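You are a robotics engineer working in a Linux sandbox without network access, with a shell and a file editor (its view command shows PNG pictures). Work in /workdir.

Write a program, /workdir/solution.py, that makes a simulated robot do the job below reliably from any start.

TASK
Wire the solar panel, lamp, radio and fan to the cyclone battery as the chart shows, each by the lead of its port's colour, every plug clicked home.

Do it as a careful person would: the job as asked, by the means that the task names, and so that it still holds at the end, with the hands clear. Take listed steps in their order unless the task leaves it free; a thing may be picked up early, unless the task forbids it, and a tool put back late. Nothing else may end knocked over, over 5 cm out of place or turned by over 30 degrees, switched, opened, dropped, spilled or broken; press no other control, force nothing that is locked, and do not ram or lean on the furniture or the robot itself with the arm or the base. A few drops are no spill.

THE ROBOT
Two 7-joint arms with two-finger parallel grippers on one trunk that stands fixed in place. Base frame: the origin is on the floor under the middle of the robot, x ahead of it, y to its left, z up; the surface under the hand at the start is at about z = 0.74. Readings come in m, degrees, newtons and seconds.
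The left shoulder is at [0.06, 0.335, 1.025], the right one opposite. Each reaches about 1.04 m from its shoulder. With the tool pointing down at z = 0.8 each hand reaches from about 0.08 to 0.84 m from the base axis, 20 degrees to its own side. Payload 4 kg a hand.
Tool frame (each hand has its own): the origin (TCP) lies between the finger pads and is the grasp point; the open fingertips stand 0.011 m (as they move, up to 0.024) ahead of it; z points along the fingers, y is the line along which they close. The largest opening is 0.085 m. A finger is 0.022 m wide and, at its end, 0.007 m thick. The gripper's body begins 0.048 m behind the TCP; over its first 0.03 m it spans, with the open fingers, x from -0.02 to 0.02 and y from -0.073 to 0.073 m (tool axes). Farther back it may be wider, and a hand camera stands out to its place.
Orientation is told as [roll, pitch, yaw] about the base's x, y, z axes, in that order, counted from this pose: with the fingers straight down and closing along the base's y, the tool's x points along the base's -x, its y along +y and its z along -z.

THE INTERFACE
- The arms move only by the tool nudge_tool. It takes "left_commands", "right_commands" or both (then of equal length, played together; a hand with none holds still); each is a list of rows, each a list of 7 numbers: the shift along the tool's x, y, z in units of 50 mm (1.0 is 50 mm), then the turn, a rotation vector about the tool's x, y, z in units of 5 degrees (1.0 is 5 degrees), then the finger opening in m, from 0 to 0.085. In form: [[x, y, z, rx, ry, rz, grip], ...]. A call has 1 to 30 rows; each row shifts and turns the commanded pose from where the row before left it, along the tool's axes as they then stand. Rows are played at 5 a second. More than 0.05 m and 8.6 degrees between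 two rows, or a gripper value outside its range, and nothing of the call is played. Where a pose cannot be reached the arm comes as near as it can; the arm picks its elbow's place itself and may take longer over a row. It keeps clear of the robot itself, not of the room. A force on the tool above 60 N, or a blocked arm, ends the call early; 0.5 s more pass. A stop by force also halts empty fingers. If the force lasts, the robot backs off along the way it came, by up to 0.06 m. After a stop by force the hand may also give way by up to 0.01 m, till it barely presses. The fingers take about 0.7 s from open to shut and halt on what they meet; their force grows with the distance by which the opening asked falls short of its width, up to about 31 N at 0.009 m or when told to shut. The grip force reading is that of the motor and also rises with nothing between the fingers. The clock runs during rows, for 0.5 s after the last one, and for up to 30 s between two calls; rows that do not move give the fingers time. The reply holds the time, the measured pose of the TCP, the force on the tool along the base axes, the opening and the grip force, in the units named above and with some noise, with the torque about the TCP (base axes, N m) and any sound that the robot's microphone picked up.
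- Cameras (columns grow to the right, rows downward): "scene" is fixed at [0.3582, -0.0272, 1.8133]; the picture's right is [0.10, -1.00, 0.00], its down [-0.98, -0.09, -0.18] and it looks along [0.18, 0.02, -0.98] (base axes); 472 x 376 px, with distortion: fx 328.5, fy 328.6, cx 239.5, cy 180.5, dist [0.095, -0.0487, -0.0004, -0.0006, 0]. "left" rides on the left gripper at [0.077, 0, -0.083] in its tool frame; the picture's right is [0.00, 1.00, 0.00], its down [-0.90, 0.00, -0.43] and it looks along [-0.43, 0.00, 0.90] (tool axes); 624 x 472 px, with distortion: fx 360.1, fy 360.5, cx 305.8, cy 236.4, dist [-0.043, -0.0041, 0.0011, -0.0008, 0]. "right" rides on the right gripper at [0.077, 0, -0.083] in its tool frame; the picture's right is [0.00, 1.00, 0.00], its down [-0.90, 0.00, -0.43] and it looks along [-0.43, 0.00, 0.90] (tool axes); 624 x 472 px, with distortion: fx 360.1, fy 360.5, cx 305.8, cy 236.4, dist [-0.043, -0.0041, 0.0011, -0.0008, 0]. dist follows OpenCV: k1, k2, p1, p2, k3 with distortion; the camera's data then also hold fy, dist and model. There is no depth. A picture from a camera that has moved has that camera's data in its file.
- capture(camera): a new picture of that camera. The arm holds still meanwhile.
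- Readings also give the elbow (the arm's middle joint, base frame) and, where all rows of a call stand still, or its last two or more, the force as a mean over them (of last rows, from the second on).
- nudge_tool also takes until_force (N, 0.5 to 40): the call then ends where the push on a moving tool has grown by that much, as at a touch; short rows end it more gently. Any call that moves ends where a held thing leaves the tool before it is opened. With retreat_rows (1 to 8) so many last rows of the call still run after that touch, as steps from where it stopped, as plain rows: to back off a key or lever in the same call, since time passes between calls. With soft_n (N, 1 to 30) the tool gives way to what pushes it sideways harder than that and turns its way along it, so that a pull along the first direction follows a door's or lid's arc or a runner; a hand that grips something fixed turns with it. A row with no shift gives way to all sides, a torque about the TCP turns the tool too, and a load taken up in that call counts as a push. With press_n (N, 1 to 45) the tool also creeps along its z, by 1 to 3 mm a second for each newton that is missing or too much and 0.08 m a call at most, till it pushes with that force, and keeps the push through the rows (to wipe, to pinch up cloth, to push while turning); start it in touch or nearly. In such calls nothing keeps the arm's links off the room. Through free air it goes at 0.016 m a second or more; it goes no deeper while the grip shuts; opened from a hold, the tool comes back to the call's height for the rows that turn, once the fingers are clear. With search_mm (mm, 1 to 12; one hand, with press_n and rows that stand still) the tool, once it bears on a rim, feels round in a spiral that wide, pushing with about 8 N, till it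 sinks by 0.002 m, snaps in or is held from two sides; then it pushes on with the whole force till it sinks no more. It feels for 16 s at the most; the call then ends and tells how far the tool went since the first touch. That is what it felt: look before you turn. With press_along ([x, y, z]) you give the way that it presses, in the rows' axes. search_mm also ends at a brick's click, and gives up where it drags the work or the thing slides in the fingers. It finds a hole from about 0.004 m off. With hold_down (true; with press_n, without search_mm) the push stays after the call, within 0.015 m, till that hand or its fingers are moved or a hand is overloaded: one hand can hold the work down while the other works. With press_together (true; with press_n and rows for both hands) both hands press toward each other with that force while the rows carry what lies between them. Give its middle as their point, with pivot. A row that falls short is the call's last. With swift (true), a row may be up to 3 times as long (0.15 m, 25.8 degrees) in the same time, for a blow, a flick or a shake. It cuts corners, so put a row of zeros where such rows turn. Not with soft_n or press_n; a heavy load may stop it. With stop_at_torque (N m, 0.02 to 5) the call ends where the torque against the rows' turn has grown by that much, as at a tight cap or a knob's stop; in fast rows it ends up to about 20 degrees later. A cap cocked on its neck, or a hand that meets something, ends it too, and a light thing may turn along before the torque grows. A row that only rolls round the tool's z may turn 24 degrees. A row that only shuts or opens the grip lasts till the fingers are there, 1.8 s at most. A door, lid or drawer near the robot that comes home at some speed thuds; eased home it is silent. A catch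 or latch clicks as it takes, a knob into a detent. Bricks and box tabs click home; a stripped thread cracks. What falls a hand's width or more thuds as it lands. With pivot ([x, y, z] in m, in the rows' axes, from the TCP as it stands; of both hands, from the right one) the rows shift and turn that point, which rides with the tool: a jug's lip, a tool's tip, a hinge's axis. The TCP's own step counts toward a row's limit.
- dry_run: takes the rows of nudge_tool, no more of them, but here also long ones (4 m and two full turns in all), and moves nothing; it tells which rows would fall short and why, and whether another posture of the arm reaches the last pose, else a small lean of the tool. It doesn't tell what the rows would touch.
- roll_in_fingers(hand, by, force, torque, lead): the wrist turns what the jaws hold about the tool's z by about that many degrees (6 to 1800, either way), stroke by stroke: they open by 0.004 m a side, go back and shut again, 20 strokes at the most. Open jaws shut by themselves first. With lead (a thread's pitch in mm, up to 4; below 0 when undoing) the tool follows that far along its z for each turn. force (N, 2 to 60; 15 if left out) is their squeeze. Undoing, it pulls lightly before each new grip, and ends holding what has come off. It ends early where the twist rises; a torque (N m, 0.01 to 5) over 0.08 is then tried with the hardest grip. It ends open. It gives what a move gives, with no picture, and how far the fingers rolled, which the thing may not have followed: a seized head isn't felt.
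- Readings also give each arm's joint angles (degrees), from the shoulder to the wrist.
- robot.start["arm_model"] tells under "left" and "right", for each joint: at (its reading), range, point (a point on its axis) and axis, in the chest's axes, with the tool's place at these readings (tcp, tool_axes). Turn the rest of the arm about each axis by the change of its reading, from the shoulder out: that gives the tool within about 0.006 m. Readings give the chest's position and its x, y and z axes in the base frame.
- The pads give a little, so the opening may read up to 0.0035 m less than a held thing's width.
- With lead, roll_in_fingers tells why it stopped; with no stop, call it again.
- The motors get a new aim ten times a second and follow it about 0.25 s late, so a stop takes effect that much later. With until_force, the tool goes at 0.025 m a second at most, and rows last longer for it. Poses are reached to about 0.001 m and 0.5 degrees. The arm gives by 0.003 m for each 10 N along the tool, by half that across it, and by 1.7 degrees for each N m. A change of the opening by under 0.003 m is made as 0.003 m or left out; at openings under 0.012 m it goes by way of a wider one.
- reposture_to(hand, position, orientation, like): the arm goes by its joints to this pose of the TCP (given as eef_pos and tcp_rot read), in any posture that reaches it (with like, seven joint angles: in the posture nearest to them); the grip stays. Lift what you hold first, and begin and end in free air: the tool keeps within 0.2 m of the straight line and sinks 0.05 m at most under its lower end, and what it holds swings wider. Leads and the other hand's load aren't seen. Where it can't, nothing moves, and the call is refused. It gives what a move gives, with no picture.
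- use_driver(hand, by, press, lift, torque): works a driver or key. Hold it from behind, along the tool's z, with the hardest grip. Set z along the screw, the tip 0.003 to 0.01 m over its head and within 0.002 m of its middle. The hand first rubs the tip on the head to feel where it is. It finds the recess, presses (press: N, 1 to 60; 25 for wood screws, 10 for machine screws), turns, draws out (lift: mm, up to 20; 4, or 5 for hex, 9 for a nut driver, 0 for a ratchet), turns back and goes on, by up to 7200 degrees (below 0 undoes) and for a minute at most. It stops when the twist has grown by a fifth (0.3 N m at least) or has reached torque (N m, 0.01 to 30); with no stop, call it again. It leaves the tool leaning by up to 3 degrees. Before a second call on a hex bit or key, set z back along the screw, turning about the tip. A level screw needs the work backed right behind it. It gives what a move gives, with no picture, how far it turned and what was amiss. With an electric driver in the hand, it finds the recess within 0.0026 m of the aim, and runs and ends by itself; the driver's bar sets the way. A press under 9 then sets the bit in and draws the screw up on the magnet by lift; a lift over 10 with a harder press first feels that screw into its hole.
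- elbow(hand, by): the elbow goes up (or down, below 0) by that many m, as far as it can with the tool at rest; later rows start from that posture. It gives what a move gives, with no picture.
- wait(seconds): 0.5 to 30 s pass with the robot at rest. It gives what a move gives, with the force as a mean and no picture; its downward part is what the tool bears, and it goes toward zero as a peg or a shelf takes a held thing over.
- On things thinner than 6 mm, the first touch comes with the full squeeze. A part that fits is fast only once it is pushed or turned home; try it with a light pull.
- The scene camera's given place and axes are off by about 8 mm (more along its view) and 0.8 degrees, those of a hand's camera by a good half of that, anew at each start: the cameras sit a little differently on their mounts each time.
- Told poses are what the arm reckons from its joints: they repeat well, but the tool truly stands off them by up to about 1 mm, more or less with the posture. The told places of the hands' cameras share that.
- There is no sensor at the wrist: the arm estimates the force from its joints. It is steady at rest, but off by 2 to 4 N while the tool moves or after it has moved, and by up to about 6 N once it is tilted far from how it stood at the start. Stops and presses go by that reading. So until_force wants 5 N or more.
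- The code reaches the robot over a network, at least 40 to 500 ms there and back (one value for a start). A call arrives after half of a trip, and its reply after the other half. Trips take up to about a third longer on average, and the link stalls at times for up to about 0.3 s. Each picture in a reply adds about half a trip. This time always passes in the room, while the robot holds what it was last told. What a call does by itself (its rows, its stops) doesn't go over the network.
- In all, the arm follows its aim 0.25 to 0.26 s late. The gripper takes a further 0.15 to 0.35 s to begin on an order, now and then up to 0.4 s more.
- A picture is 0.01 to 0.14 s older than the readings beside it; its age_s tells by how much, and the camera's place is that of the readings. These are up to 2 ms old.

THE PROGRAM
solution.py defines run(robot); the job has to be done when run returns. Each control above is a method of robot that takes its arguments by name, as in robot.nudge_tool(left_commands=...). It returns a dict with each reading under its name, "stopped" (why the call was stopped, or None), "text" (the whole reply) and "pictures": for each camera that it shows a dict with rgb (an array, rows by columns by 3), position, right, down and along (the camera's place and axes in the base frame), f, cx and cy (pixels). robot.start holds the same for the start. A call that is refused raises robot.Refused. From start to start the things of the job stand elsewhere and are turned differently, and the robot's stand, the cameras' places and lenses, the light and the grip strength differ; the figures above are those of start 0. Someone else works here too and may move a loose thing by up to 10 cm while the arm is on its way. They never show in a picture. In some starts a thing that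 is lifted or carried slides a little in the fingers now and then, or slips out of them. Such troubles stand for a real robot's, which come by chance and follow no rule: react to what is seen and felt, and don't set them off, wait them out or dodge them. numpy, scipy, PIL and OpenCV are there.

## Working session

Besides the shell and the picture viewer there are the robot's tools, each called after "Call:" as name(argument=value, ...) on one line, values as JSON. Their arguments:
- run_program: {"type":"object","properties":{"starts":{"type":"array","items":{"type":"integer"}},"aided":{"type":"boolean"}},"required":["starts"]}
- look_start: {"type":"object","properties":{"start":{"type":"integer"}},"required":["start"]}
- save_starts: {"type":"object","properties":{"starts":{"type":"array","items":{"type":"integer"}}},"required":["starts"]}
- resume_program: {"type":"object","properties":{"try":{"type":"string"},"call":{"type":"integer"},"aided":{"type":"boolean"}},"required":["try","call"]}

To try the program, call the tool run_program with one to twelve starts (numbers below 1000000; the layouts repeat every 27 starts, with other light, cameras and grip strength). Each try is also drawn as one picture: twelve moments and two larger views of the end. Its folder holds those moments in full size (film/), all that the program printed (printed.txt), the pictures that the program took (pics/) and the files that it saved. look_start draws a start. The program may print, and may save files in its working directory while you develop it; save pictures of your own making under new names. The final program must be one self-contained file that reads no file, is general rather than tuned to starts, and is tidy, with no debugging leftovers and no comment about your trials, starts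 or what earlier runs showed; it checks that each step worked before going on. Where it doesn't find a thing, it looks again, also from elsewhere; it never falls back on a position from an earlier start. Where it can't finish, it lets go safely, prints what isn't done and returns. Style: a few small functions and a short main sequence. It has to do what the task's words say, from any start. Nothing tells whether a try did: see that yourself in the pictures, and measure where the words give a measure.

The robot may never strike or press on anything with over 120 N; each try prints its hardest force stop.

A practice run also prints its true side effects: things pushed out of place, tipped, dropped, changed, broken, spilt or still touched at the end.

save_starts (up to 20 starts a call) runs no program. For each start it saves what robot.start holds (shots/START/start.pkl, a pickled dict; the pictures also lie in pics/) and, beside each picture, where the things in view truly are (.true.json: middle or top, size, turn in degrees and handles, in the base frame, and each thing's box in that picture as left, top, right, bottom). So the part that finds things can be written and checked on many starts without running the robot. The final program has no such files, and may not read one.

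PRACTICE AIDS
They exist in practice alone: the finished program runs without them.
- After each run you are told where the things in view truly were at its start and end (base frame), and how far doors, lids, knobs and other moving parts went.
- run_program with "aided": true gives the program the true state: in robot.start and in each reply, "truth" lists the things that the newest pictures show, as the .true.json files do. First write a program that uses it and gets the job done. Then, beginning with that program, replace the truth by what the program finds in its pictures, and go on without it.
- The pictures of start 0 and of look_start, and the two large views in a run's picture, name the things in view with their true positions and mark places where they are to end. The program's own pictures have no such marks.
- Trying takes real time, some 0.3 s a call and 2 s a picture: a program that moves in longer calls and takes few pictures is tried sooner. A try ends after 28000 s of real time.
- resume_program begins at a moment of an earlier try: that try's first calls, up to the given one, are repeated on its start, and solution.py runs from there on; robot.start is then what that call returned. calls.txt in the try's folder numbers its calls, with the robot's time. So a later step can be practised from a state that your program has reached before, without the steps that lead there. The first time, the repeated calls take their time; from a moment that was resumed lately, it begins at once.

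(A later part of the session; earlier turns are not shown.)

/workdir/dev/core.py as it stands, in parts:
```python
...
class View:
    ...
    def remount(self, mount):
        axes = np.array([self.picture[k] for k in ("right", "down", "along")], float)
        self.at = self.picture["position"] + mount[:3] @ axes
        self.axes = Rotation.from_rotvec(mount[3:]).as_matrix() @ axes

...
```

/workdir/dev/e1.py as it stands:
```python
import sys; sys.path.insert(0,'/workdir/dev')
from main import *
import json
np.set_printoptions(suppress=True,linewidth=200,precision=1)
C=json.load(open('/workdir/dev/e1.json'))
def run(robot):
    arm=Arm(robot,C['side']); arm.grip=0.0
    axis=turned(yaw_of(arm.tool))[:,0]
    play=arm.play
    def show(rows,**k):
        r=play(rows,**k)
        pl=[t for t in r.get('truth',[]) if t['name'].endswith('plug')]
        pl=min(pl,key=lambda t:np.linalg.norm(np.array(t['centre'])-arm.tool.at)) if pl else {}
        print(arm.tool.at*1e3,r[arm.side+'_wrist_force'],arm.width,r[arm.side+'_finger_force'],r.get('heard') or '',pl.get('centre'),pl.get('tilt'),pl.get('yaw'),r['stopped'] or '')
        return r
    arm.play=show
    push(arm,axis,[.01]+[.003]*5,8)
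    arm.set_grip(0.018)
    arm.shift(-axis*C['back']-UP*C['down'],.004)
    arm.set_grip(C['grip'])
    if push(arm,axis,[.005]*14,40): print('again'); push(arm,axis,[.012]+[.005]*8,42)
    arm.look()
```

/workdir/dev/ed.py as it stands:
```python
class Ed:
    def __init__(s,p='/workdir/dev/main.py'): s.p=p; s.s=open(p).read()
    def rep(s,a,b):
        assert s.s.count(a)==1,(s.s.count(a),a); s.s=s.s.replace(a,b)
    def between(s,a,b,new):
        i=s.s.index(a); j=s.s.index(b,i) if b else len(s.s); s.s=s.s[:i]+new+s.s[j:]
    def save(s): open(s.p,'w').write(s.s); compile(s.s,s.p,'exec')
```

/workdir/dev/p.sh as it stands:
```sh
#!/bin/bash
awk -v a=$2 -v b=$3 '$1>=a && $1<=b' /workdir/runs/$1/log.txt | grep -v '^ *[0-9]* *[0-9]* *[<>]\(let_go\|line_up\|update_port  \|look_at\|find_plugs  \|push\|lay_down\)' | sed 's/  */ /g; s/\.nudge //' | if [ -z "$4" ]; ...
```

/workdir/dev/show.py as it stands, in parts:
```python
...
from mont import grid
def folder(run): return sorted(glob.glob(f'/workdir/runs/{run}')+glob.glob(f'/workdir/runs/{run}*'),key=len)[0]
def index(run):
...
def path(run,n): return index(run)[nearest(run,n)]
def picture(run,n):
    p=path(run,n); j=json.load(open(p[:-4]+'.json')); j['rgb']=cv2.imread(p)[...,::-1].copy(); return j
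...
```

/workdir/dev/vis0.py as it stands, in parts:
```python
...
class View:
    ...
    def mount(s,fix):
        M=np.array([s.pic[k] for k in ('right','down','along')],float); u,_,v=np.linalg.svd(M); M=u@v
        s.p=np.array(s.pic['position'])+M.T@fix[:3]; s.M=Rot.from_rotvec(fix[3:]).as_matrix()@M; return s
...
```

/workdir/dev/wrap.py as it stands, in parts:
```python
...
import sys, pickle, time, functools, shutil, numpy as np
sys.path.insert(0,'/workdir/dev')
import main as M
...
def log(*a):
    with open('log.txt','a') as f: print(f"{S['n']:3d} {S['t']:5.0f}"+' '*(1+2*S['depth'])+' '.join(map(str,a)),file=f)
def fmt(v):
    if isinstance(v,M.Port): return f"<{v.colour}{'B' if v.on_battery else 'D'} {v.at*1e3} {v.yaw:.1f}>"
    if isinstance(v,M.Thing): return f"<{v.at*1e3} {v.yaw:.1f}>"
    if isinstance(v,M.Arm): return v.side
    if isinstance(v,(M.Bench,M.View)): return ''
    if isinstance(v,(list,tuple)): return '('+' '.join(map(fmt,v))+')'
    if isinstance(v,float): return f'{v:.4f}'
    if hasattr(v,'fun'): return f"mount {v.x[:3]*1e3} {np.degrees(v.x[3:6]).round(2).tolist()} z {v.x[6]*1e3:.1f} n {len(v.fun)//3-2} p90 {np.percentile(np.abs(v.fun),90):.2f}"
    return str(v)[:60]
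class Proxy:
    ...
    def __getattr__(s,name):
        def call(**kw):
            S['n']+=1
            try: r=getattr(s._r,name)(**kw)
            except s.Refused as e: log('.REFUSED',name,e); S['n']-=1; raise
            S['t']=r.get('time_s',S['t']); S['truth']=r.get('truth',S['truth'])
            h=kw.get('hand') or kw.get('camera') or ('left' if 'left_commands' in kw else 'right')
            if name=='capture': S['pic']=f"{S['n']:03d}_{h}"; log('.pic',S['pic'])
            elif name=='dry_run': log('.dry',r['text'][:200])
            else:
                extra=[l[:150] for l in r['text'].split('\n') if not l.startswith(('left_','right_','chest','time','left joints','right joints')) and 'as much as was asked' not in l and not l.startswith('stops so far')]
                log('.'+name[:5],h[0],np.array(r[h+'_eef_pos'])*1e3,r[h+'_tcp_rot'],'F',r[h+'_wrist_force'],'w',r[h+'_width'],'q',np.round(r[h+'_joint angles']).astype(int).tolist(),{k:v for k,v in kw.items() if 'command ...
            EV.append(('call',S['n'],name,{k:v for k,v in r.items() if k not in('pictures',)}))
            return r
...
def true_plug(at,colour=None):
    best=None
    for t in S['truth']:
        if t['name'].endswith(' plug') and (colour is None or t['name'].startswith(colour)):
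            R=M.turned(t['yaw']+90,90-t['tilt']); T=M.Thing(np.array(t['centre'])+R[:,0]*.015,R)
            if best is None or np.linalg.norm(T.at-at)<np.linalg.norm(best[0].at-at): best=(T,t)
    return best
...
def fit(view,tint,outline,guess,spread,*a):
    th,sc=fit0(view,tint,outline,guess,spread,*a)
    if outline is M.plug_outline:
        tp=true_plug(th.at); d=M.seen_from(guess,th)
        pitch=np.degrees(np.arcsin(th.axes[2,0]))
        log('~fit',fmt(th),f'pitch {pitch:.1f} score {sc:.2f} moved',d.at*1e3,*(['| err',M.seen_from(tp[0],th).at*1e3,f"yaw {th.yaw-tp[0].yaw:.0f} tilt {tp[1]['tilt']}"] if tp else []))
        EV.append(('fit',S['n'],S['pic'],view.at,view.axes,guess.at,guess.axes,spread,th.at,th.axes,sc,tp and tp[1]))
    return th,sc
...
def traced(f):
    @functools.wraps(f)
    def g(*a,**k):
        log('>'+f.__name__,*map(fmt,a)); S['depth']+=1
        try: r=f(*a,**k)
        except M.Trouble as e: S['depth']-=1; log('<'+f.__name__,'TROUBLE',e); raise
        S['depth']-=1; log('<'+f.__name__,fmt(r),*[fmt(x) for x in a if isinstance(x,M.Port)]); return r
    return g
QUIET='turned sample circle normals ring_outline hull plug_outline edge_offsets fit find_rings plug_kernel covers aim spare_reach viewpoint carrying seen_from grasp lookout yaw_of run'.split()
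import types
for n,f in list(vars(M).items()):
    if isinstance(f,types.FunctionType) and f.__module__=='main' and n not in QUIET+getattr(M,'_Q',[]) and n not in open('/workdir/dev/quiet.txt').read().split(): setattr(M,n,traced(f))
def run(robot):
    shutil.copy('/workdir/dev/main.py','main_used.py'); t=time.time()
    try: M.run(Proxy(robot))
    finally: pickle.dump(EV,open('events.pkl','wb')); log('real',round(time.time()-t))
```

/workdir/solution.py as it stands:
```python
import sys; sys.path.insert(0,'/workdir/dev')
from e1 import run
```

View /workdir/out/show.png

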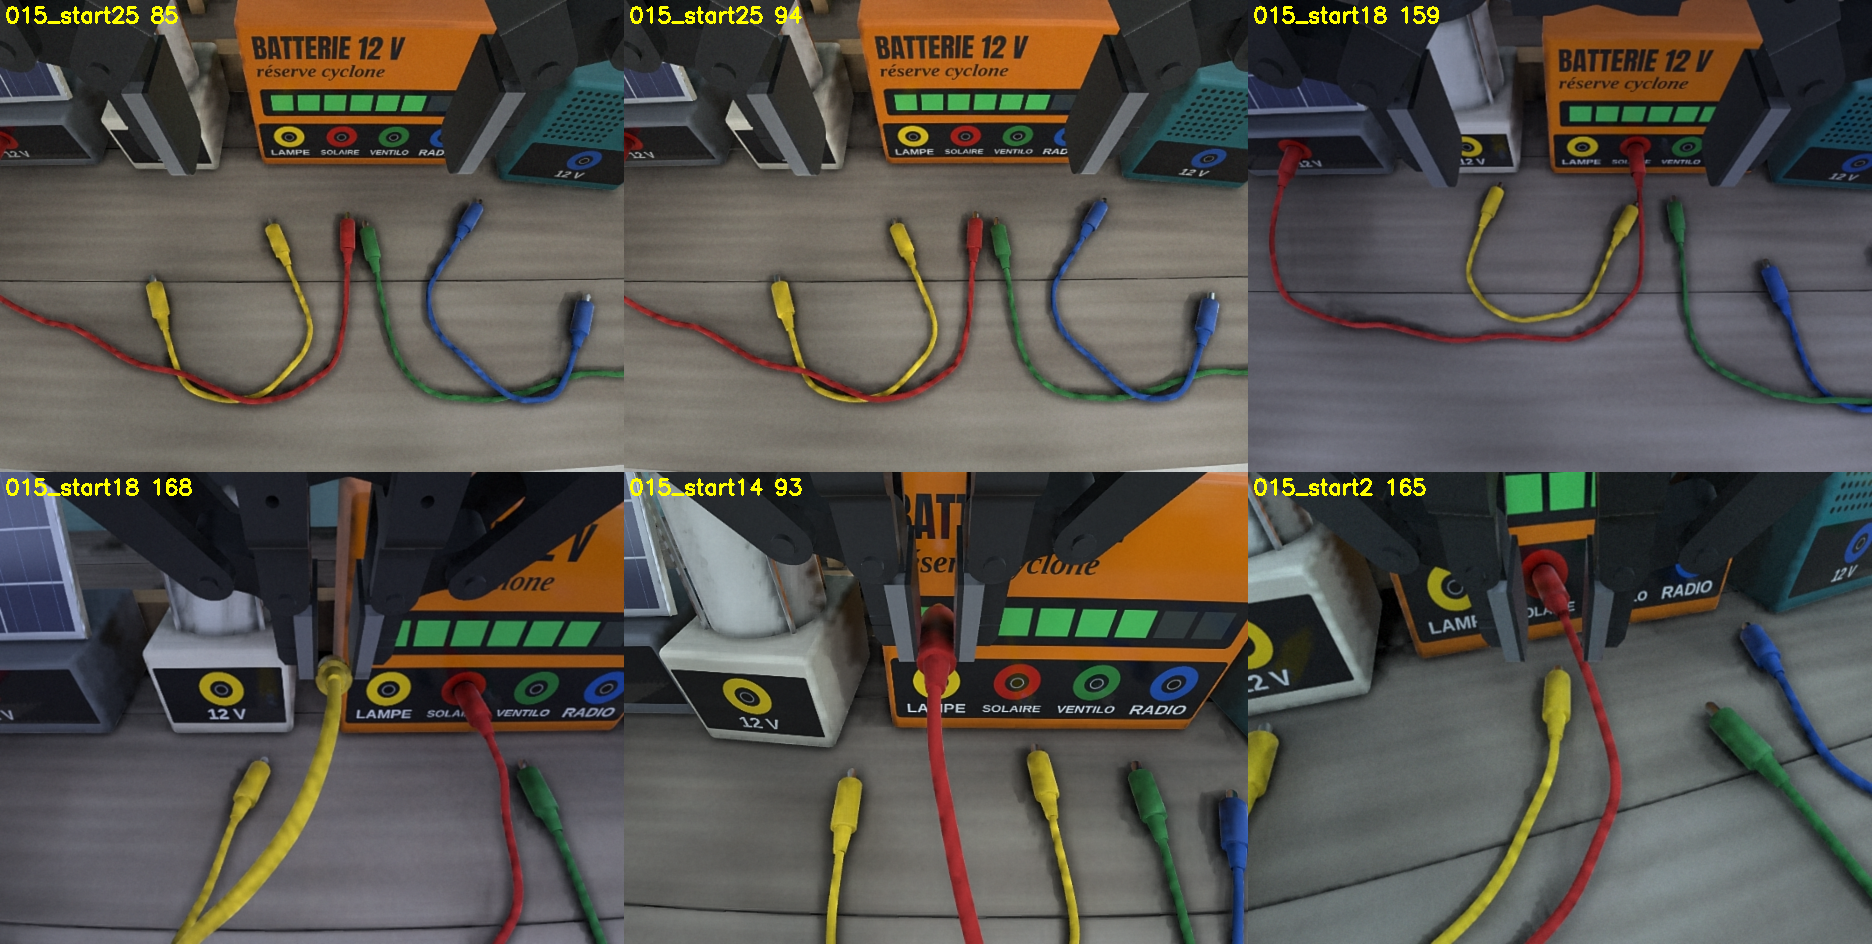

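```bash
cd /workdir; cp dev/main.py dev/main_v1.py; cat > dev/main.py <<'E'
"""Wires the solar panel, lamp, radio and fan to the battery, each by the lead of its port's colour.

Ports and plugs are found with the hand cameras. Each plug is taken off the table, started in its port
and pushed home from behind its shoulder; its click and a last look tell that it is there.
Lengths are in m, angles in degrees, forces in N.
"""
import cv2
import numpy as np
from scipy.ndimage import map_coordinates
from scipy.optimize import least_squares
from scipy.spatial.transform import Rotation

# The job. A plug's frame lies at the front of its body, x along its pin; at home it is the port's frame.
CHART = {"red": "solar panel", "yellow": "lamp", "blue": "radio", "green": "fan"}
HUES = {"red": (-1, 13), "yellow": (53, 14), "blue": (222, 13), "green": (136, 25)}  # middle, half width
TABLE, PORT_Z, PLUG_Z = 0.74, 0.782, 0.7465
RING = (0.0069, 0.01365)  # inner and outer radius of a port's coloured ring
BODY = (0.0, 0.0065, -0.0271, 0.0065)  # x and radius at each end of a plug's parts
BOOT = (-0.0271, 0.00475, -0.040, 0.00285)
CORD = (-0.040, 0.003, -0.050, 0.003)

# The robot.
UP, FINGERS_DOWN = np.array([0.0, 0.0, 1.0]), np.diag([-1.0, 1.0, -1.0])
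HEEL, TOE = np.array([0.011, 0, 0.024]), np.array([-0.011, 0, 0.024])  # rear and front corner of the fingertips
CAMERA, CAMERA_TILT = np.array([0.077, 0, -0.083]), 25.5
SHOULDER, WRIST, SPAN = np.array([0.06, 0.335, 1.025]), 0.31, (0.255, 0.70)
ELBOW_OUT = [-10, 45, -60, 90, 45, 80, 100]
OPEN, AJAR, SHUT = 0.085, 0.02, 0.0
HIGH, LOW, HOVER = 1.07, 0.85, 0.05  # tool heights over the devices and over the leads; lift over a grasp

# Where the cameras look from.
SURVEY = [(0.35, 0.2, 15), (0.35, -0.2, 15), (0.38, -0.36, 12), (0.38, 0.36, 12), (0.45, 0.1, 20), (0.45, -0.1, 20)]
CALIBRATION = [(0, 15, 0, 0.28), (40, 20, 0, 0.24), (-30, 15, 0, 0.24), (0, 33, 0, 0.23), (0, 20, 24, 0.24),
               (0, 12, -20, 0.24), (0, 22, 0, 0.19)]  # yaw, tilt, roll, distance
SEARCH = [(0.10, 0.02, 0), (0.14, 0.12, 15), (0.14, -0.08, -15), (0.22, 0.05, 0)]  # before, beside the port; yaw

# How far a fit may stray from its guess in x, y, z, yaw and pitch.
LYING, HELD = (0.01, 0.01, 0.0005, 10, 1), (0.002, 0.002, 0.0015, 1, 4)
SEATED, UPRIGHT = (0.005, 0.0005, 0.0003, 3, 3), (0.01, 0.01, 0.0005, 10, 0.1)


class Trouble(Exception):
    """A step did not work out."""


# ---------------------------------------------------------------- poses

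def turned(yaw=0.0, pitch=0.0, roll=0.0):
    return Rotation.from_euler("ZYX", [yaw, -pitch, roll], degrees=True).as_matrix()


class Pose:
    def __init__(self, at, axes):
        self.at, self.axes = np.array(at, float), axes

    @property
    def yaw(self):
        return np.degrees(np.arctan2(-self.axes[0, 1], self.axes[1, 1]))

    def point(self, local):
        return self.at + np.asarray(local) @ self.axes.T

    def carry(self, local):
        return Pose(self.point(local.at), self.axes @ local.axes)

    def local(self, pose):
        return Pose((pose.at - self.at) @ self.axes, self.axes.T @ pose.axes)

    def moved(self, x=0.0, y=0.0, z=0.0, yaw=0.0, pitch=0.0):
        return self.carry(Pose([x, y, z], turned(yaw, pitch)))

    def shifted(self, by):
        return Pose(self.at + by, self.axes)

    def distance(self, other):
        return np.linalg.norm(self.at - other.at)


class Port(Pose):
    def __init__(self, ring, colour):
        super().__init__(ring.at, ring.axes)
        self.colour, self.twin = colour, None
        self.on_battery = self.firm = self.filled = False

    def __str__(self):
        return f"{self.colour} port of the {'battery' if self.on_battery else CHART[self.colour]}"

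    @property
    def toward(self):
        """The side on which the other port of its colour lies."""
        return np.sign(self.twin.at[1] - self.at[1])


def aim(yaw, tilt, roll=0.0):
    """Tool axes with the fingers down, their tips leaning forward by tilt."""
    return turned(yaw, tilt, roll) @ FINGERS_DOWN


def fingers_at(thing, tilt, corner, back, height):
    """The tool pose astride a thing, with a corner of the fingertips that far behind its front, at that height."""
    axes = aim(thing.yaw, tilt)
    return Pose([*thing.point([-back, 0, 0])[:2], height] - axes @ corner, axes)


def viewpoint(target, axes, distance, off=1.0):
    """The tool pose whose camera sees target from that distance, off degrees from its axis away from the fingers."""
    angle = np.radians(off - CAMERA_TILT)
    return Pose(target - axes @ (CAMERA + distance * np.array([np.sin(angle), 0, np.cos(angle)])), axes)


# ---------------------------------------------------------------- seeing

class View:
    """A hand camera's picture. mount is the camera's true shift and turn against its told place."""

    def __init__(self, picture, mount):
        self.picture = picture
        self.lens = np.array([[picture["f"], 0, picture["cx"]], [0, picture["fy"], picture["cy"]], [0, 0, 1.0]])
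        self.dist = np.array(picture["dist"], float)
        self.remount(mount)
        rgb = cv2.GaussianBlur(picture["rgb"].astype(np.float32), (0, 0), 0.6)
        table = np.median(rgb[: len(rgb) // 2].reshape(-1, 3), axis=0) + 1
        hsv = cv2.cvtColor(rgb / np.sqrt(table * table.mean()), cv2.COLOR_RGB2HSV)
        self.tints = {colour: tint(hsv, *HUES[colour]) for colour in HUES}

    def remount(self, mount):
        axes = np.array([self.picture[k] for k in ("right", "down", "along")], float)
        self.at = self.picture["position"] + mount[:3] @ axes
        self.axes = Rotation.from_rotvec(mount[3:]).as_matrix() @ axes

    def project(self, points):
        q = (np.asarray(points) - self.at) @ self.axes.T
        x, y = (q[..., i] / np.maximum(q[..., 2], 1e-3) for i in (0, 1))
        k1, k2, p1, p2, k3 = self.dist
        r = np.minimum(x * x + y * y, 2.0)
        gain = 1 + r * (k1 + r * (k2 + r * k3))
        flat = np.stack([x * gain + 2 * p1 * x * y + p2 * (r + 2 * x * x),
                         y * gain + 2 * p2 * x * y + p1 * (r + 2 * y * y)], -1)
        return flat * np.diag(self.lens)[:2] + self.lens[:2, 2]

    def cast(self, pixel, height):
        x, y = cv2.undistortPoints(np.array([[pixel]], float), self.lens, self.dist)[0, 0]
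        ray = np.array([x, y, 1.0]) @ self.axes
        return self.at + ray * (height - self.at[2]) / ray[2]

    def sample(self, colour, pixels):
        return map_coordinates(self.tints[colour], [pixels[..., 1], pixels[..., 0]], order=1)

    def shows(self, colour, points):
        return self.sample(colour, self.project(points))


def tint(hsv, hue, width):
    """For each pixel, from 0 to 1, how much of it has that hue, whatever its shading."""
    off = np.abs((hsv[..., 0] - hue + 180) % 360 - 180) / width
    chroma = hsv[..., 1] * hsv[..., 2] * np.clip(3 - 2 * off, 0, 1)
    vivid = cv2.dilate(hsv[..., 1] * (off < 1) * (chroma > 0.1), np.ones((5, 5)))
    return chroma / (cv2.dilate(chroma, np.ones((7, 7))) + 0.04) * np.clip((vivid - 0.28) / 0.1, 0, 1)


def circle(x, radius, count=32):
    angle = np.linspace(0, 2 * np.pi, count, endpoint=False)
    return np.c_[np.full(count, x), radius * np.cos(angle), radius * np.sin(angle)]


def normals(sides):
    return sides[:, ::-1] * [1, -1] / np.linalg.norm(sides, axis=1, keepdims=True)


def ring_outline(view, ring):
    """Points on a ring's edges, in its frame, and the directions in the picture that lead off it."""
    points, out = [], []
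    for radius, sign in zip(RING, (-1, 1)):
        points.append(circle(0, radius, 48))
        pixels = view.project(ring.point(points[-1]))
        normal = normals(np.roll(pixels, -1, 0) - np.roll(pixels, 1, 0))
        out.append(normal * sign * np.sign(normal[0] @ (pixels[0] - pixels.mean(0))))
    return np.vstack(points), np.vstack(out)


def hull(view, plug, part):
    rims = np.vstack([circle(*part[:2]), circle(*part[2:])])
    pixels = view.project(plug.point(rims)).astype(np.float32)
    order = cv2.convexHull(pixels, returnPoints=False)[:, 0]
    return rims[order], pixels[order]


def within(hulls, pixel, margin=0.0):
    return any(cv2.pointPolygonTest(pixels, tuple(map(float, pixel)), True) >= -margin for _, pixels in hulls)


def plug_outline(view, plug):
    """Points on a plug's silhouette, in its frame, and the directions in the picture that lead off it."""
    hulls = [hull(view, plug, part) for part in (BODY, BOOT, CORD)]
    points, out = [], []
    for rims, pixels in hulls[:2]:
        sides = np.roll(pixels, -1, 0) - pixels
        ends = np.r_[0, np.cumsum(np.linalg.norm(sides, axis=1))]
        index, share = np.divmod(np.interp(np.arange(0.5, ends[-1], 1.5), ends, np.arange(len(ends))), 1)
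        for i, t, normal in zip(index.astype(int), share, normals(sides[index.astype(int)])):
            if not within(hulls, pixels[i] + t * sides[i] + 1.5 * normal):
                points.append(rims[i] + t * (rims[(i + 1) % len(rims)] - rims[i]))
                out.append(normal)
    return np.array(points), np.array(out)


def edge_offsets(view, colour, pixels, out, reach):
    """How many pixels outward of each point the colour ends, and whether it ends there at all."""
    steps = np.arange(-reach - 1.5, reach + 1.6, 0.5)
    profile = view.sample(colour, pixels[:, None] + out[:, None] * steps[:, None])
    drop = profile[:, :-6] - profile[:, 6:]
    best = np.argmax(drop - 0.1 * np.abs(steps[3:-3]) / reach, axis=1)
    window = np.take_along_axis(profile, best[:, None] + np.arange(7), axis=1)
    fall = np.maximum(-np.diff(window, axis=1), 0) + 1e-6
    return steps[best] + fall @ np.arange(0.25, 3, 0.5) / fall.sum(1), drop.max(1) > 0.4


def fit(view, colour, outline, guess, spread, reaches=(8, 5, 3, 2)):
    """Moves guess till its outline lies on the colour's edges; gives the pose and the share of outline that does."""
    x = np.zeros(5)
    for reach in reaches:
        pose = guess.moved(*x * spread)
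        points, out = outline(view, pose)
        pixels = view.project(pose.point(points))
        offset, found = edge_offsets(view, colour, pixels, out, reach)
        nudged = [view.project(guess.moved(*(x + step) * spread).point(points)) for step in 0.01 * np.eye(5)]
        slope = ((nudged - pixels) * out).sum(2).T / 0.01
        step = np.zeros(5)
        for scale in reach * np.array([1, 0.5, 0.3, 0.25, 0.25]):
            weight = found * 0.3 / (1 + ((offset - slope @ step) / scale) ** 2) ** 2
            step = np.linalg.solve(slope.T @ (slope * weight[:, None]) + np.eye(5), slope.T @ (weight * offset) - x)
        x = x + step
    return guess.moved(*x * spread), np.mean(found & (np.abs(offset - slope @ step) < 1.0))


def find_rings(view, colour):
    """The empty ports of one colour in a picture."""
    contours, tree = cv2.findContours(np.uint8(view.tints[colour] > 0.5), cv2.RETR_CCOMP, cv2.CHAIN_APPROX_NONE)
    rings = []
    for contour, links in zip(contours, tree[0] if contours else []):
        if links[3] >= 0 and len(contour) >= 10:
            guess = Pose(view.cast(contour[:, 0].mean(0), PORT_Z), turned())
            hole, band, plate = (view.shows(colour, guess.point(circle(0, r))).mean() for r in (0.004, 0.0103, 0.018))
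            if band - hole - plate > 0.2:
                rings.append(fit(view, colour, ring_outline, guess, (0.03, 0.01, 0.02, 15, 0.1), (4, 3, 2, 2)))
    return [ring for ring, score in rings if score > 0.7]


def plug_pattern(yaw):
    """A plug from above, about the middle of its body and at 1 mm a pixel: positive on it, negative around it."""
    grid = np.stack(np.meshgrid(*[np.arange(-42, 43)] * 2, indexing="ij"), -1) @ turned(yaw)[:2, :2]
    along, across = grid[..., 0] - 14, np.abs(grid[..., 1])
    half = np.interp(along, [-53, -40, -27.5, -27, 0], [2, 2.5, 4.5, 6.5, 6.5], left=-9, right=-9)
    inside = across < half - 0.5
    around = (across > half + 2.5) & (across < 14) & (along > -50) & ((along < 0) | (along > 3)) & (along < 10)
    return np.float32(inside / inside.sum() - around / around.sum())


def find_plugs(view, port):
    """The plugs of a port's colour that lie on the table in a picture."""
    xs, ys = port.at[0] + np.arange(-0.32, 0.04, 0.001), view.at[1] + np.arange(-0.3, 0.3, 0.001)
    ground = np.stack(np.meshgrid(xs, ys, [PLUG_Z], indexing="ij"), -1)[:, :, 0]
    top, yaws = np.float32(view.shows(port.colour, ground)), np.arange(-180, 180, 12)
    scores = np.array([cv2.filter2D(top, -1, plug_pattern(yaw), borderType=cv2.BORDER_CONSTANT) for yaw in yaws])
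    seated = [hull(view, port.twin, part) for part in (BODY, BOOT, CORD) if port.twin.filled]
    plugs = []
    while scores.max() > 0.5:
        k, i, j = np.unravel_index(np.argmax(scores), scores.shape)
        middle = Pose(ground[i, j], turned(yaws[k]))
        along, across, _ = np.moveaxis((ground - middle.at) @ middle.axes, -1, 0)
        scores[:, (np.abs(along + 0.006) < 0.03) & (np.abs(across) < 0.009)] = 0
        plug, score = fit(view, port.colour, plug_outline, middle.moved(0.014), LYING, (4, 3, 2, 2))
        if score > 0.66 and not within(seated, view.project(middle.at), 4):
            plugs.append(plug)
    return plugs


def follow_lead(view, colour, plug):
    """Spots along a lead, from the middle of its plug backward."""
    spots = [plug.moved(-back) for back in (0.014, 0.024, 0.034)] + [plug.moved(-0.044, 0, -0.003)]
    ahead = np.outer(np.arange(1, 8), [-0.002, 0, 0])
    while len(spots) < 14:
        bends = [spots[-1].moved(yaw=yaw) for yaw in range(-24, 25, 4)]
        seen = np.convolve([view.shows(colour, bend.point(ahead)).mean() for bend in bends], np.ones(3) / 3, "same")
        if seen.max() < 0.35:
            break
        spots.append(bends[np.argmax(seen)].moved(-0.008))
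    return spots


def crowding(view, colour, spot, wide=0.019, own=0.0095):
    """The share of the fingers' room round a spot that leads take up; the spot's own counts beyond own."""
    x, y = np.meshgrid(np.linspace(-0.75, 0.75, 15) * wide, np.linspace(-1, 1, 20) * wide)
    points = spot.point(np.stack([x, y, 0 * x], -1))
    return sum(np.mean((view.shows(c, points) > 0.5) & ((c != colour) | (np.abs(y) > own))) for c in HUES)


# ---------------------------------------------------------------- moving

class Arm:
    def __init__(self, robot, side):
        self.robot, self.side, self.out = robot, side, 1 if side == "left" else -1
        self.mount, self.grip, self.parked = np.zeros(6), OPEN, False
        self.read(robot.start)

    def read(self, reply):
        axes = Rotation.from_euler("xyz", reply[self.side + "_tcp_rot"], degrees=True).as_matrix() @ FINGERS_DOWN
        self.tool = Pose(reply[self.side + "_eef_pos"], axes)
        self.width, self.force = reply[self.side + "_width"], np.array(reply[self.side + "_wrist_force"])
        return reply

    def look(self):
        return View(self.robot.capture(camera=self.side)["pictures"][self.side], self.mount)

    def move(self, goal, step=0.045, **options):
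        """Moves the commanded pose in a straight line by what the tool lacks of goal."""
        way = self.tool.local(goal)
        turn = Rotation.from_matrix(way.axes).as_rotvec(degrees=True)
        count = int(min(max(self.tool.distance(goal) / step, np.linalg.norm(turn) / 8) + 1, 28))
        shifts = [Rotation.from_rotvec(-turn * i / count, degrees=True).apply(way.at) for i in range(count)]
        rows = [np.r_[shift / count / 0.05, turn / count / 5, self.grip].tolist() for shift in shifts]
        rows += [[0] * 6 + [self.grip]] * 2
        return self.read(self.robot.nudge_tool(**{self.side + "_commands": rows}, **options))

    def go(self, goal, step=0.045, tolerance=0.006):
        """Moves through free air and makes sure of getting there."""
        for _ in range(3):
            stopped = self.move(goal, step)["stopped"]
            if stopped or self.tool.distance(goal) < tolerance:
                break
        if stopped or self.tool.distance(goal) > 0.006:
            raise Trouble(f"the {self.side} hand did not get where it was sent ({stopped or 'out of reach'})")

    def push(self, way, steps, limit):
        """Pushes step by step up to a force, undoing the arm's sag, then eases off; tells whether a plug clicked."""
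        start, aimed, bias = self.tool, self.tool, self.force
        for step in steps:
            load = self.force - bias
            give = (load - way * (load @ way)) * 0.00025
            goal = start.shifted(way * ((self.tool.at - start.at) @ way + step) + give)
            aimed = aimed.carry(self.tool.local(goal))
            reply = self.move(goal, 0.003)
            clicked = "snap" in str(reply.get("heard"))
            if reply["stopped"] or "out of reach" in reply["text"]:
                return clicked
            if clicked or (bias - self.force) @ way > limit:
                break
        self.move(self.tool.carry(aimed.local(self.tool)), 0.005)
        return clicked

    def set_grip(self, grip):
        self.grip = grip
        self.move(self.tool)

    def let_go(self):
        self.set_grip(AJAR)
        self.move(self.tool.moved(z=-HOVER), 0.02)

    def swing(self, goal):
        """Goes by the joints to a posture with the elbow outward."""
        angles = Rotation.from_matrix(goal.axes @ FINGERS_DOWN).as_euler("xyz", degrees=True)
        self.read(self.robot.reposture_to(hand=self.side, position=goal.at.tolist(), orientation=angles.tolist(),
                                          like=ELBOW_OUT))

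    def spare_reach(self, tool):
        span = np.linalg.norm(tool.point([0, 0, -WRIST]) - SHOULDER * [1, self.out, 1])
        return min(span - SPAN[0], SPAN[1] - span)


class Bench:
    """The two arms, of which one works at a time, and the ports."""

    def __init__(self, robot):
        self.arms, self.ports = [Arm(robot, side) for side in ("left", "right")], []

    @property
    def aisle(self):
        """The x up to which a hand is clear of the devices."""
        return min((port.at[0] for port in self.ports), default=0.52) - 0.07

    def ways(self, poses, tilts):
        """The arms and tilts with which all of poses(tilt) are in reach, the best first."""
        spare = {(arm, tilt): min(map(arm.spare_reach, poses(tilt))) for tilt in tilts for arm in self.arms}
        return sorted((way for way in spare if spare[way] > 0),
                      key=lambda way: (-min(spare[way], 0.02), tilts.index(way[1]), way[0].parked))

    def way(self, poses, tilts, choice=0):
        ways = self.ways(poses, tilts)
        if not ways:
            raise Trouble("no arm reaches there")
        return ways[choice % len(ways)]

    def gate(self, arm, at):
        """The pose high over the table by which an arm comes to a place or leaves it."""
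        return Pose([min(at[0], self.aisle, 0.45), arm.out * np.clip(arm.out * at[1], -0.05, 0.4), HIGH], aim(0, 12))

    def withdraw(self, arm):
        x, y, z = arm.tool.at
        if x > self.aisle + 0.005 or z < LOW - 0.005:
            arm.move(Pose([min(x, self.aisle), y, max(z, LOW)], arm.tool.axes))

    def park(self, arm):
        if arm.tool.at[2] < HIGH - 0.02:
            self.withdraw(arm)
            arm.move(self.gate(arm, arm.tool.at))
        if not arm.parked:
            arm.swing(Pose([0.38, arm.out * 0.55, HIGH], aim(arm.out * 50, 0)))
            arm.parked = True

    def bring(self, arm, goal, grip):
        """Takes an empty hand to goal, clear of the devices and with the other arm out of the way."""
        self.park(next(other for other in self.arms if other is not arm))
        if arm.parked:
            arm.swing(self.gate(arm, goal.at))
            arm.parked = False
        if np.linalg.norm(goal.at[:2] - arm.tool.at[:2]) > 0.06:
            self.withdraw(arm)
            if goal.at[0] > self.aisle or goal.at[2] < LOW:
                arm.move(Pose([min(goal.at[0], self.aisle), goal.at[1], max(goal.at[2], LOW)], goal.axes))
        arm.grip = grip
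        arm.go(goal)

    def look_at(self, target, yaw, tilts, distance, off=1.0, grip=SHUT):
        arm, tilt = self.way(lambda tilt: [viewpoint(target, aim(yaw, tilt), distance, off)], tilts)
        self.bring(arm, viewpoint(target, aim(yaw, tilt), distance, off), grip)
        return arm.look()


# ---------------------------------------------------------------- the ports

def find_ports(bench):
    """Looks along the row till two ports of each colour are known; gives them in the order of the work."""
    ports = []
    for x, y, tilt in SURVEY:
        arm = bench.arms[int(y < 0)]
        bench.bring(arm, Pose([x, y, HIGH], aim(0, tilt)), OPEN)
        view = arm.look()
        for colour in CHART:
            for ring in find_rings(view, colour):
                ring.at = view.cast(view.project(ring.at), PORT_Z)
                ports = [p for p in ports if p.colour != colour or p.distance(ring) > 0.05] + [Port(ring, colour)]
        pairs = [[p for p in ports if p.colour == colour] for colour in CHART]
        if all(len(pair) == 2 for pair in pairs):
            for pair in pairs:
                pair.sort(key=lambda port: -sum(map(port.distance, ports)))
                pair[0].twin, pair[1].twin = pair[::-1]
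                pair[1].on_battery = pair[1].firm = True
            return sum(pairs, [])
    raise Trouble("not all eight ports were found")


def calibrate(bench, arm):
    """Finds how a hand's camera truly sits, from the battery's ports seen from several sides."""
    ports = [port for port in bench.ports if port.on_battery]
    middle = np.mean([port.at for port in ports], axis=0)
    bench.bring(arm, viewpoint(middle, aim(0, 15), 0.28), SHUT)
    sights = []
    for yaw, tilt, roll, distance in CALIBRATION:
        arm.move(viewpoint(middle, aim(arm.out * yaw, tilt, arm.out * roll), distance))
        view = arm.look()
        sights += [(view, i, view.axes @ (ring.at - view.at)) for i, port in enumerate(ports)
                   for ring in find_rings(view, port.colour) if ring.distance(port) < 0.05]

    def misfit(x):
        errors = [x[:6] / [0.004, 0.004, 0.012, 0.006, 0.006, 0.006], [(x[6] - PORT_Z) / 0.0005]]
        for view, i, seen in sights:
            view.remount(x[:6])
            due = view.axes @ ([*x[7 + 2 * i:9 + 2 * i], x[6]] - view.at)
            errors.append(np.r_[(due[:2] / due[2] - seen[:2] / seen[2]) / 0.0012, (due[2] / seen[2] - 1) / 0.01])
        return np.concatenate(errors)

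    guess = np.r_[np.zeros(6), PORT_Z, np.ravel([port.at[:2] for port in ports])]
    best = least_squares(misfit, guess, loss="soft_l1", x_scale="jac")
    if len(sights) < 12 or np.percentile(np.abs(best.fun), 90) > 3:
        raise Trouble(f"the {arm.side} camera could not be calibrated")
    arm.mount = best.x[:6]
    for port, place in zip(ports, best.x[7:].reshape(-1, 2)):
        port.at[:2] = place
    return best


def update_port(view, port):
    """Takes a port's pose from a picture; tells whether it was seen."""
    near = [r for r in find_rings(view, port.colour) if r.distance(port) < min(0.13, r.distance(port.twin))]
    guess = Pose(view.cast(view.project(near[0].at), PORT_Z), near[0].axes) if near else port
    ring, score = fit(view, port.colour, ring_outline, guess, UPRIGHT, (2, 2) if near else (10, 6, 3, 2))
    if score > 0.45:
        port.firm = port.on_battery or port.firm and ring.distance(port) < 0.006
        port.at, port.axes = ring.at, turned(ring.yaw)
    return score > 0.45


def look_at_port(bench, port):
    for yaw, distance in ((0, 0.22), (20, 0.3), (-20, 0.3)):
        view = bench.look_at(port.at, yaw, (15, 10), distance)
        if update_port(view, port):
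            return view
    raise Trouble(f"the {port} was not found")


def back_up(bench, port):
    """Slides a light device against the rail behind it, so that it stands firm for its plug."""
    look_at_port(bench, port)
    face = Pose(port.at, turned())
    arm, tilt = bench.way(lambda tilt: [fingers_at(face, tilt, TOE, 0.012, PORT_Z)], (20, 15, 10))
    start = fingers_at(face, tilt, TOE, 0.012, PORT_Z)
    bench.bring(arm, start.moved(z=-HOVER), SHUT)
    arm.go(start)
    arm.push(face.axes[:, 0], [0.016] + [0.007] * 14, 28)
    port.at = port.at + face.axes[:, 0] * max(arm.tool.at[0] - start.at[0] - 0.012, 0)
    arm.move(arm.tool.shifted([-0.03, 0, 0.02]))
    look_at_port(bench, port)
    port.firm = True


# ---------------------------------------------------------------- the plugs

def find_plug(bench, port):
    """The loose plug that is nearest a port along the row, and the picture that shows it."""
    best = None
    for before, beside, yaw in SEARCH:
        target = np.array([port.at[0] - before, port.at[1] + port.toward * beside, TABLE])
        view = bench.look_at(target, yaw, (0, -8), 0.3, off=10, grip=OPEN)
        plugs = sorted(find_plugs(view, port), key=lambda plug: port.toward * plug.at[1])
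        if plugs:
            best = plugs[0], view
            if port.twin.filled or len(plugs) > 1 or plugs[0].distance(port) < plugs[0].distance(port.twin):
                break
    if best is None:
        raise Trouble(f"no loose {port.colour} plug was found")
    return best


def plug_grasp(plug, tilt):
    return fingers_at(plug, tilt, HEEL, 0.0245, TABLE + 0.0015)


def boot_grasp(plug, tilt):
    return fingers_at(plug, tilt, TOE, 0.031, plug.at[2] - 0.005)


def lookouts(port):
    """Where a held plug waits so that the camera sees both it and the port."""
    return [port.moved(-0.04, port.toward * 0.05, 0.065), port.moved(-0.04, port.toward * 0.03, 0.09)]


def errand(plug, port):
    """The poses that a hand passes to bring a plug to a port, by tilt, and the tilts that clear the device."""
    def poses(tilt):
        hand = plug.local(plug_grasp(plug, tilt))
        return [place.carry(hand) for place in (plug, plug.moved(-0.017, 0, HOVER), lookouts(port)[0], port.moved(-0.03))]
    return poses, (20, 16) if port.on_battery else (20, 15, 10) if port.colour == "blue" else (20, 15, 10, 5)


def take(arm, tool, widths):
    """Comes down on a lead and shuts the fingers on it."""
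    arm.go(tool.moved(z=-0.02), tolerance=0.001)
    arm.move(tool, 0.005, until_force=8)
    if arm.tool.at[2] < tool.at[2] + 0.003:
        arm.set_grip(SHUT)
    if not widths[0] < arm.width < widths[1]:
        arm.let_go()
        raise Trouble("the fingers did not get a clean hold of the lead")


def lay_down(arm, tool):
    arm.move(tool.shifted(0.02 * UP), 0.02)
    arm.move(tool.shifted(0.001 * UP), 0.005, until_force=6)
    arm.let_go()


def make_room(bench, view, plug, port, choice):
    """Moves a plug that is hemmed in or out of reach to a free place, holding its lead where there is room."""
    spot = min(follow_lead(view, port.colour, plug), key=lambda spot: crowding(view, port.colour, spot)
               + 0.3 * spot.distance(plug) + 3 * max(0, spot.at[0] - port.at[0] + 0.05))
    turn = np.clip(-plug.yaw, -60, 60)
    spot = spot.moved(yaw=180 * (abs(spot.moved(yaw=turn / 2).yaw) > 90))
    places = [Pose([bench.aisle + x, plug.at[1] + y, PLUG_Z], turned(plug.yaw + turn))
              for x in np.arange(-0.07, 0.021, 0.015) for y in np.arange(-0.12, 0.121, 0.015)]
    places.sort(key=lambda place: crowding(view, port.colour, place.moved(-0.018), 0.03, np.inf)
                + 0.3 * place.distance(plug) + 0.15 * place.distance(port) + 0.15 * place.distance(port.twin))
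    for place in places:
        def poses(tilt):
            tool = fingers_at(spot, tilt, HEEL, 0.011, TABLE + 0.0005)
            return [tool, place.carry(plug.local(tool))]
        if bench.ways(*errand(place, port)) and bench.ways(poses, (8, 0)):
            break
    arm, tilt = bench.way(poses, (8, 0), choice)
    start, end = poses(tilt)
    bench.bring(arm, start.moved(z=-HOVER), AJAR)
    take(arm, start, (0.001, 0.016))
    arm.move(arm.tool.shifted(0.012 * UP), 0.005)
    lay_down(arm, end)


def pick(bench, arm, plug, colour, tilt):
    """Takes a plug off the table; gives its pose in the tool's frame."""
    bench.bring(arm, plug_grasp(plug, tilt).moved(z=-HOVER), AJAR)
    plug, score = fit(arm.look(), colour, plug_outline, plug, LYING, (12, 6, 3, 2))
    if score < 0.5:
        raise Trouble(f"the {colour} plug is no longer where it was seen")
    take(arm, plug_grasp(plug, tilt), (0.011, 0.0148))
    held = arm.tool.local(Pose(plug.at, turned(arm.tool.yaw)))
    held.at[1] = 0
    return held


def line_up(bench, arm, held, port):
    """Carries the held plug to just before its port, measuring both on the way; gives its pose in the tool's frame."""
    hand = held.local(Pose([0, 0, 0], turned()))
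    arm.go(Pose([min(arm.tool.at[0], bench.aisle), arm.tool.at[1], LOW], arm.tool.axes), 0.02)
    for lookout in lookouts(port):
        arm.go(lookout.carry(hand), 0.02)
        view = arm.look()
        if update_port(view, port):
            break
    else:
        raise Trouble(f"the {port} is not where it was seen")
    plug, score = fit(view, port.colour, plug_outline, arm.tool.carry(held), HELD)
    if score < 0.36 or arm.width < 0.011 or abs(plug.axes[2, 0]) > 0.12:
        raise Trouble(f"the {port.colour} plug has shifted in the fingers")
    hand, held = plug.local(arm.tool), arm.tool.local(plug)
    arm.go(port.moved(-0.03, 0, 0.03).carry(hand), 0.02)
    arm.go(port.moved(-0.016).carry(hand), 0.02, tolerance=0.0008)
    return held


def press_home(arm, plug, port, tilt):
    """Grips the boot of a plug that sits in its port and pushes on its shoulder; tells whether it clicked."""
    arm.set_grip(AJAR)
    arm.move(boot_grasp(plug, tilt), 0.006)
    arm.set_grip(SHUT)
    if not 0.004 < arm.width < 0.0148:
        raise Trouble(f"the plug did not stay in the {port}")
    return arm.push(port.axes[:, 0], [0.005] * 16, 40)


def insert(bench, arm, held, port, tilt):
    """Brings the held plug to its port and clicks it home."""
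    held = line_up(bench, arm, held, port)
    if not arm.push(port.axes[:, 0], [0.01] + [0.003] * 8, 9):
        if not press_home(arm, arm.tool.carry(held), port, tilt):
            port.firm = port.on_battery
            raise Trouble(f"the plug did not click into the {port}")
    port.filled = True
    arm.let_go()


def plug_in(bench, port, attempt):
    """One attempt at a port. A plug that does not go in is laid back where it was taken."""
    if not port.firm:
        back_up(bench, port)
    plug, view = find_plug(bench, port)
    hemmed_in = crowding(view, port.colour, plug.moved(-0.014)) > 0.015 or plug.at[0] > port.at[0] - 0.02
    if hemmed_in or abs(plug.yaw) > 50 or attempt % 3 == 2 or not bench.ways(*errand(plug, port)):
        make_room(bench, view, plug, port, attempt // 2)
        plug, view = find_plug(bench, port)
    arm, tilt = bench.way(*errand(plug, port), attempt // 2)
    held = pick(bench, arm, plug, port.colour, tilt)
    place = arm.tool
    try:
        insert(bench, arm, held, port, tilt)
    except Trouble:
        if arm.width > 0.003:
            arm.move(arm.tool.shifted([min(-0.02, bench.aisle - arm.tool.at[0]), 0, 0]), 0.01)
            bench.withdraw(arm)
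            lay_down(arm, Pose(np.minimum(place.at, [bench.aisle - 0.02, 1, 1]), place.axes))
        raise


def inspect(bench, port, attempt):
    """Looks whether a port holds its plug all the way in, and presses one that stands out."""
    view = look_at_port(bench, port)
    plug, score = fit(view, port.colour, plug_outline, port, SEATED)
    port.filled = score > 0.4 and view.shows(port.colour, plug.point(circle(-0.02, 0.003))).mean() > 0.5
    if port.filled and port.local(plug).at[0] < -0.004:
        arm, tilt = bench.way(lambda tilt: [boot_grasp(plug, tilt)], (20, 15, 10), attempt)
        bench.bring(arm, boot_grasp(plug, tilt).moved(z=-HOVER), AJAR)
        try:
            press_home(arm, plug, port, tilt)
        finally:
            arm.let_go()


def prepare(bench, attempt):
    bench.ports = find_ports(bench)
    for arm in bench.arms[::-1]:
        calibrate(bench, arm)


def persist(robot, attempts, step, *arguments):
    """Repeats a step till it works; tells whether it did."""
    for attempt in range(attempts):
        try:
            step(*arguments, attempt)
            return True
        except (Trouble, robot.Refused) as trouble:
            print(trouble)
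    return False


def run(robot):
    bench = Bench(robot)
    for arm in bench.arms:
        bench.park(arm)
    if persist(robot, 3, prepare, bench):
        for _ in range(3):
            for port in bench.ports:
                if not port.filled:
                    persist(robot, 6, plug_in, bench, port)
            for port in bench.ports[::-1]:
                persist(robot, 2, inspect, bench, port)
            if all(port.filled for port in bench.ports):
                break
    for arm in bench.arms:
        bench.park(arm)
    undone = [str(port) for port in bench.ports if not port.filled] if bench.ports else ["every port"]
    print("Not done: " + ", ".join(undone) if undone else "All eight plugs are home.")
E
python - <<'E'
import sys; sys.path.insert(0,'/workdir/dev')
from ed import Ed
e=Ed('/workdir/dev/wrap.py')
e.s=e.s.replace('M.Thing','M.Pose').replace('M.seen_from(guess,th)','guess.local(th)').replace('M.seen_from(tp[0],th)','tp[0].local(th)').replace("tp=true_plug(th.at)","tp=true_plug(th.at,tint)")
e.between("QUIET=","import types","QUIET='turned tint circle normals ring_outline hull within plug_outline edge_offsets fit find_rings plug_pattern aim viewpoint fingers_at plug_grasp boot_grasp lookouts errand crowding follow_lead persist run'.split()\nM.Arm.push.__name__='push'\n")
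e.rep("def run(robot):","M.Arm.push=traced(M.Arm.push)\ncr0=M.crowding\ndef crowding(view,colour,spot,*a):\n    c=cr0(view,colour,spot,*a)\n    if sys._getframe(1).f_code.co_name=='plug_in': log('~crowd',round(c,3))\n    return c\nM.crowding=crowding\ndef run(robot):")
e.rep("    if isinstance(v,float)","    if isinstance(v,np.ndarray): return ''\n    if isinstance(v,list) and len(v)>4: return '..'\n    if isinstance(v,float)")
e.rep("log('>'+f.__name__,*map(fmt,a))","log('>'+f.__name__,*map(fmt,a[:1] if f.__name__=='push' else a))")
e.save()
E
cat > dev/summ.py <<'E'
"""summ.py [-a] RUN...: one line per attempt; without -a only the odd ones."""
import sys,glob,re
ALL='-a' in sys.argv
for run in [a for a in sys.argv[1:] if a!='-a']:
  for d in sorted(glob.glob(f'/workdir/runs/{run}*')):
    cur=''; F=[]; st=[]; out=[]; snaps=[]; gaps=[]; odd=False
    for l in open(d+'/log.txt'):
        n=l.split()[0]; b=l[9:].strip(); w=b.split()[0]
        if w[0]=='>': st.append(w[1:])
        ctx=st[-1] if st else ''
        if w=='>plug_in': cur=f"{n} {b.split('<')[1].split()[0]}"; odd=False
        elif w=='>pick': a=b.split(); cur+=f' {a[1][0].upper()}{a[-1]}'
        elif w=='~crowd': cur+=' cr'+b.split()[1]
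        elif w=='>make_room': cur+=f' ROOM@{n}'; odd=True
        elif w=='>push': F=[]
        elif ctx=='push' and w=='.nudge': F.append(-float(re.search(r'F \[([-\d.]+)',b)[1]))
        elif w=='<push':
            cur+=f" {st[-2][0]}{len(F)}:{max(F):.0f}{'*' if 'True' in b else ''}"
            if 'True' in b: snaps.append(f"{st[-2][0]}{max(F):.0f}")
        elif w=='~fit' and ctx=='line_up':
            cur+=' held'+re.sub(r' +',' ',re.search(r'moved (\[.*?\])',b)[1])+re.search(r'pitch (\S+ score \S+)',b)[1].replace('score ','s')+(' err'+re.sub(r' +',' ',b.split('err ')[1]).replace(' yaw ',' y').replace(' tilt ',' t') if 'err' in b else '')
            if 'err' in b and max(abs(float(x)) for x in re.search(r'err \[(.*?)\]',b)[1].split())>2.5: odd=True
        elif w=='~fit' and ctx=='inspect': gaps.append(f"{-float(re.search(r'moved \[ *(\S+)',b)[1]):.1f}/{re.search(r'score 0?(\S+)',b)[1]}")
        elif w=='<plug_in':
            if ALL or odd or 'TROUBLE' in b: out.append(cur+' '+(f'@{n} '+b[17:][:70] if 'TROUBLE' in b else ''))
        elif w=='>press_home' and 'inspect' in st: out.append(f'{n} PRESS AGAIN')
        elif w=='<calibrate' and ('TROUBLE' in b or float(b.split('p90')[1])>1.5): out.append(f'{n} {b[1:]}')
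        elif 'TROUBLE' in b and w in('<inspect','<find_ports'): out.append(f'{n} {b}')
        elif 'REFUSED' in b: out.append(f'{n} {b[:200]}')
        if '!!' in b and 'snap' not in b and not('calibrate' in st and 'out of reach' in b): out.append(f"  ! {n} {ctx}{b.split('!!')[1][:110]}")
        if w[0]=='<': st.pop()
    print('==',d.split('/')[-1],'snaps',*snaps,'| gaps',*gaps); [print('  ',o) for o in out]
E
echo "import sys; sys.path.insert(0,'/workdir/dev')
from wrap import run" > solution.py; : > dev/quiet.txt; python -c "
import sys; sys.path.insert(0,'dev'); import wrap"; wc -l dev/main.py
```

```text
718 dev/main.py
```

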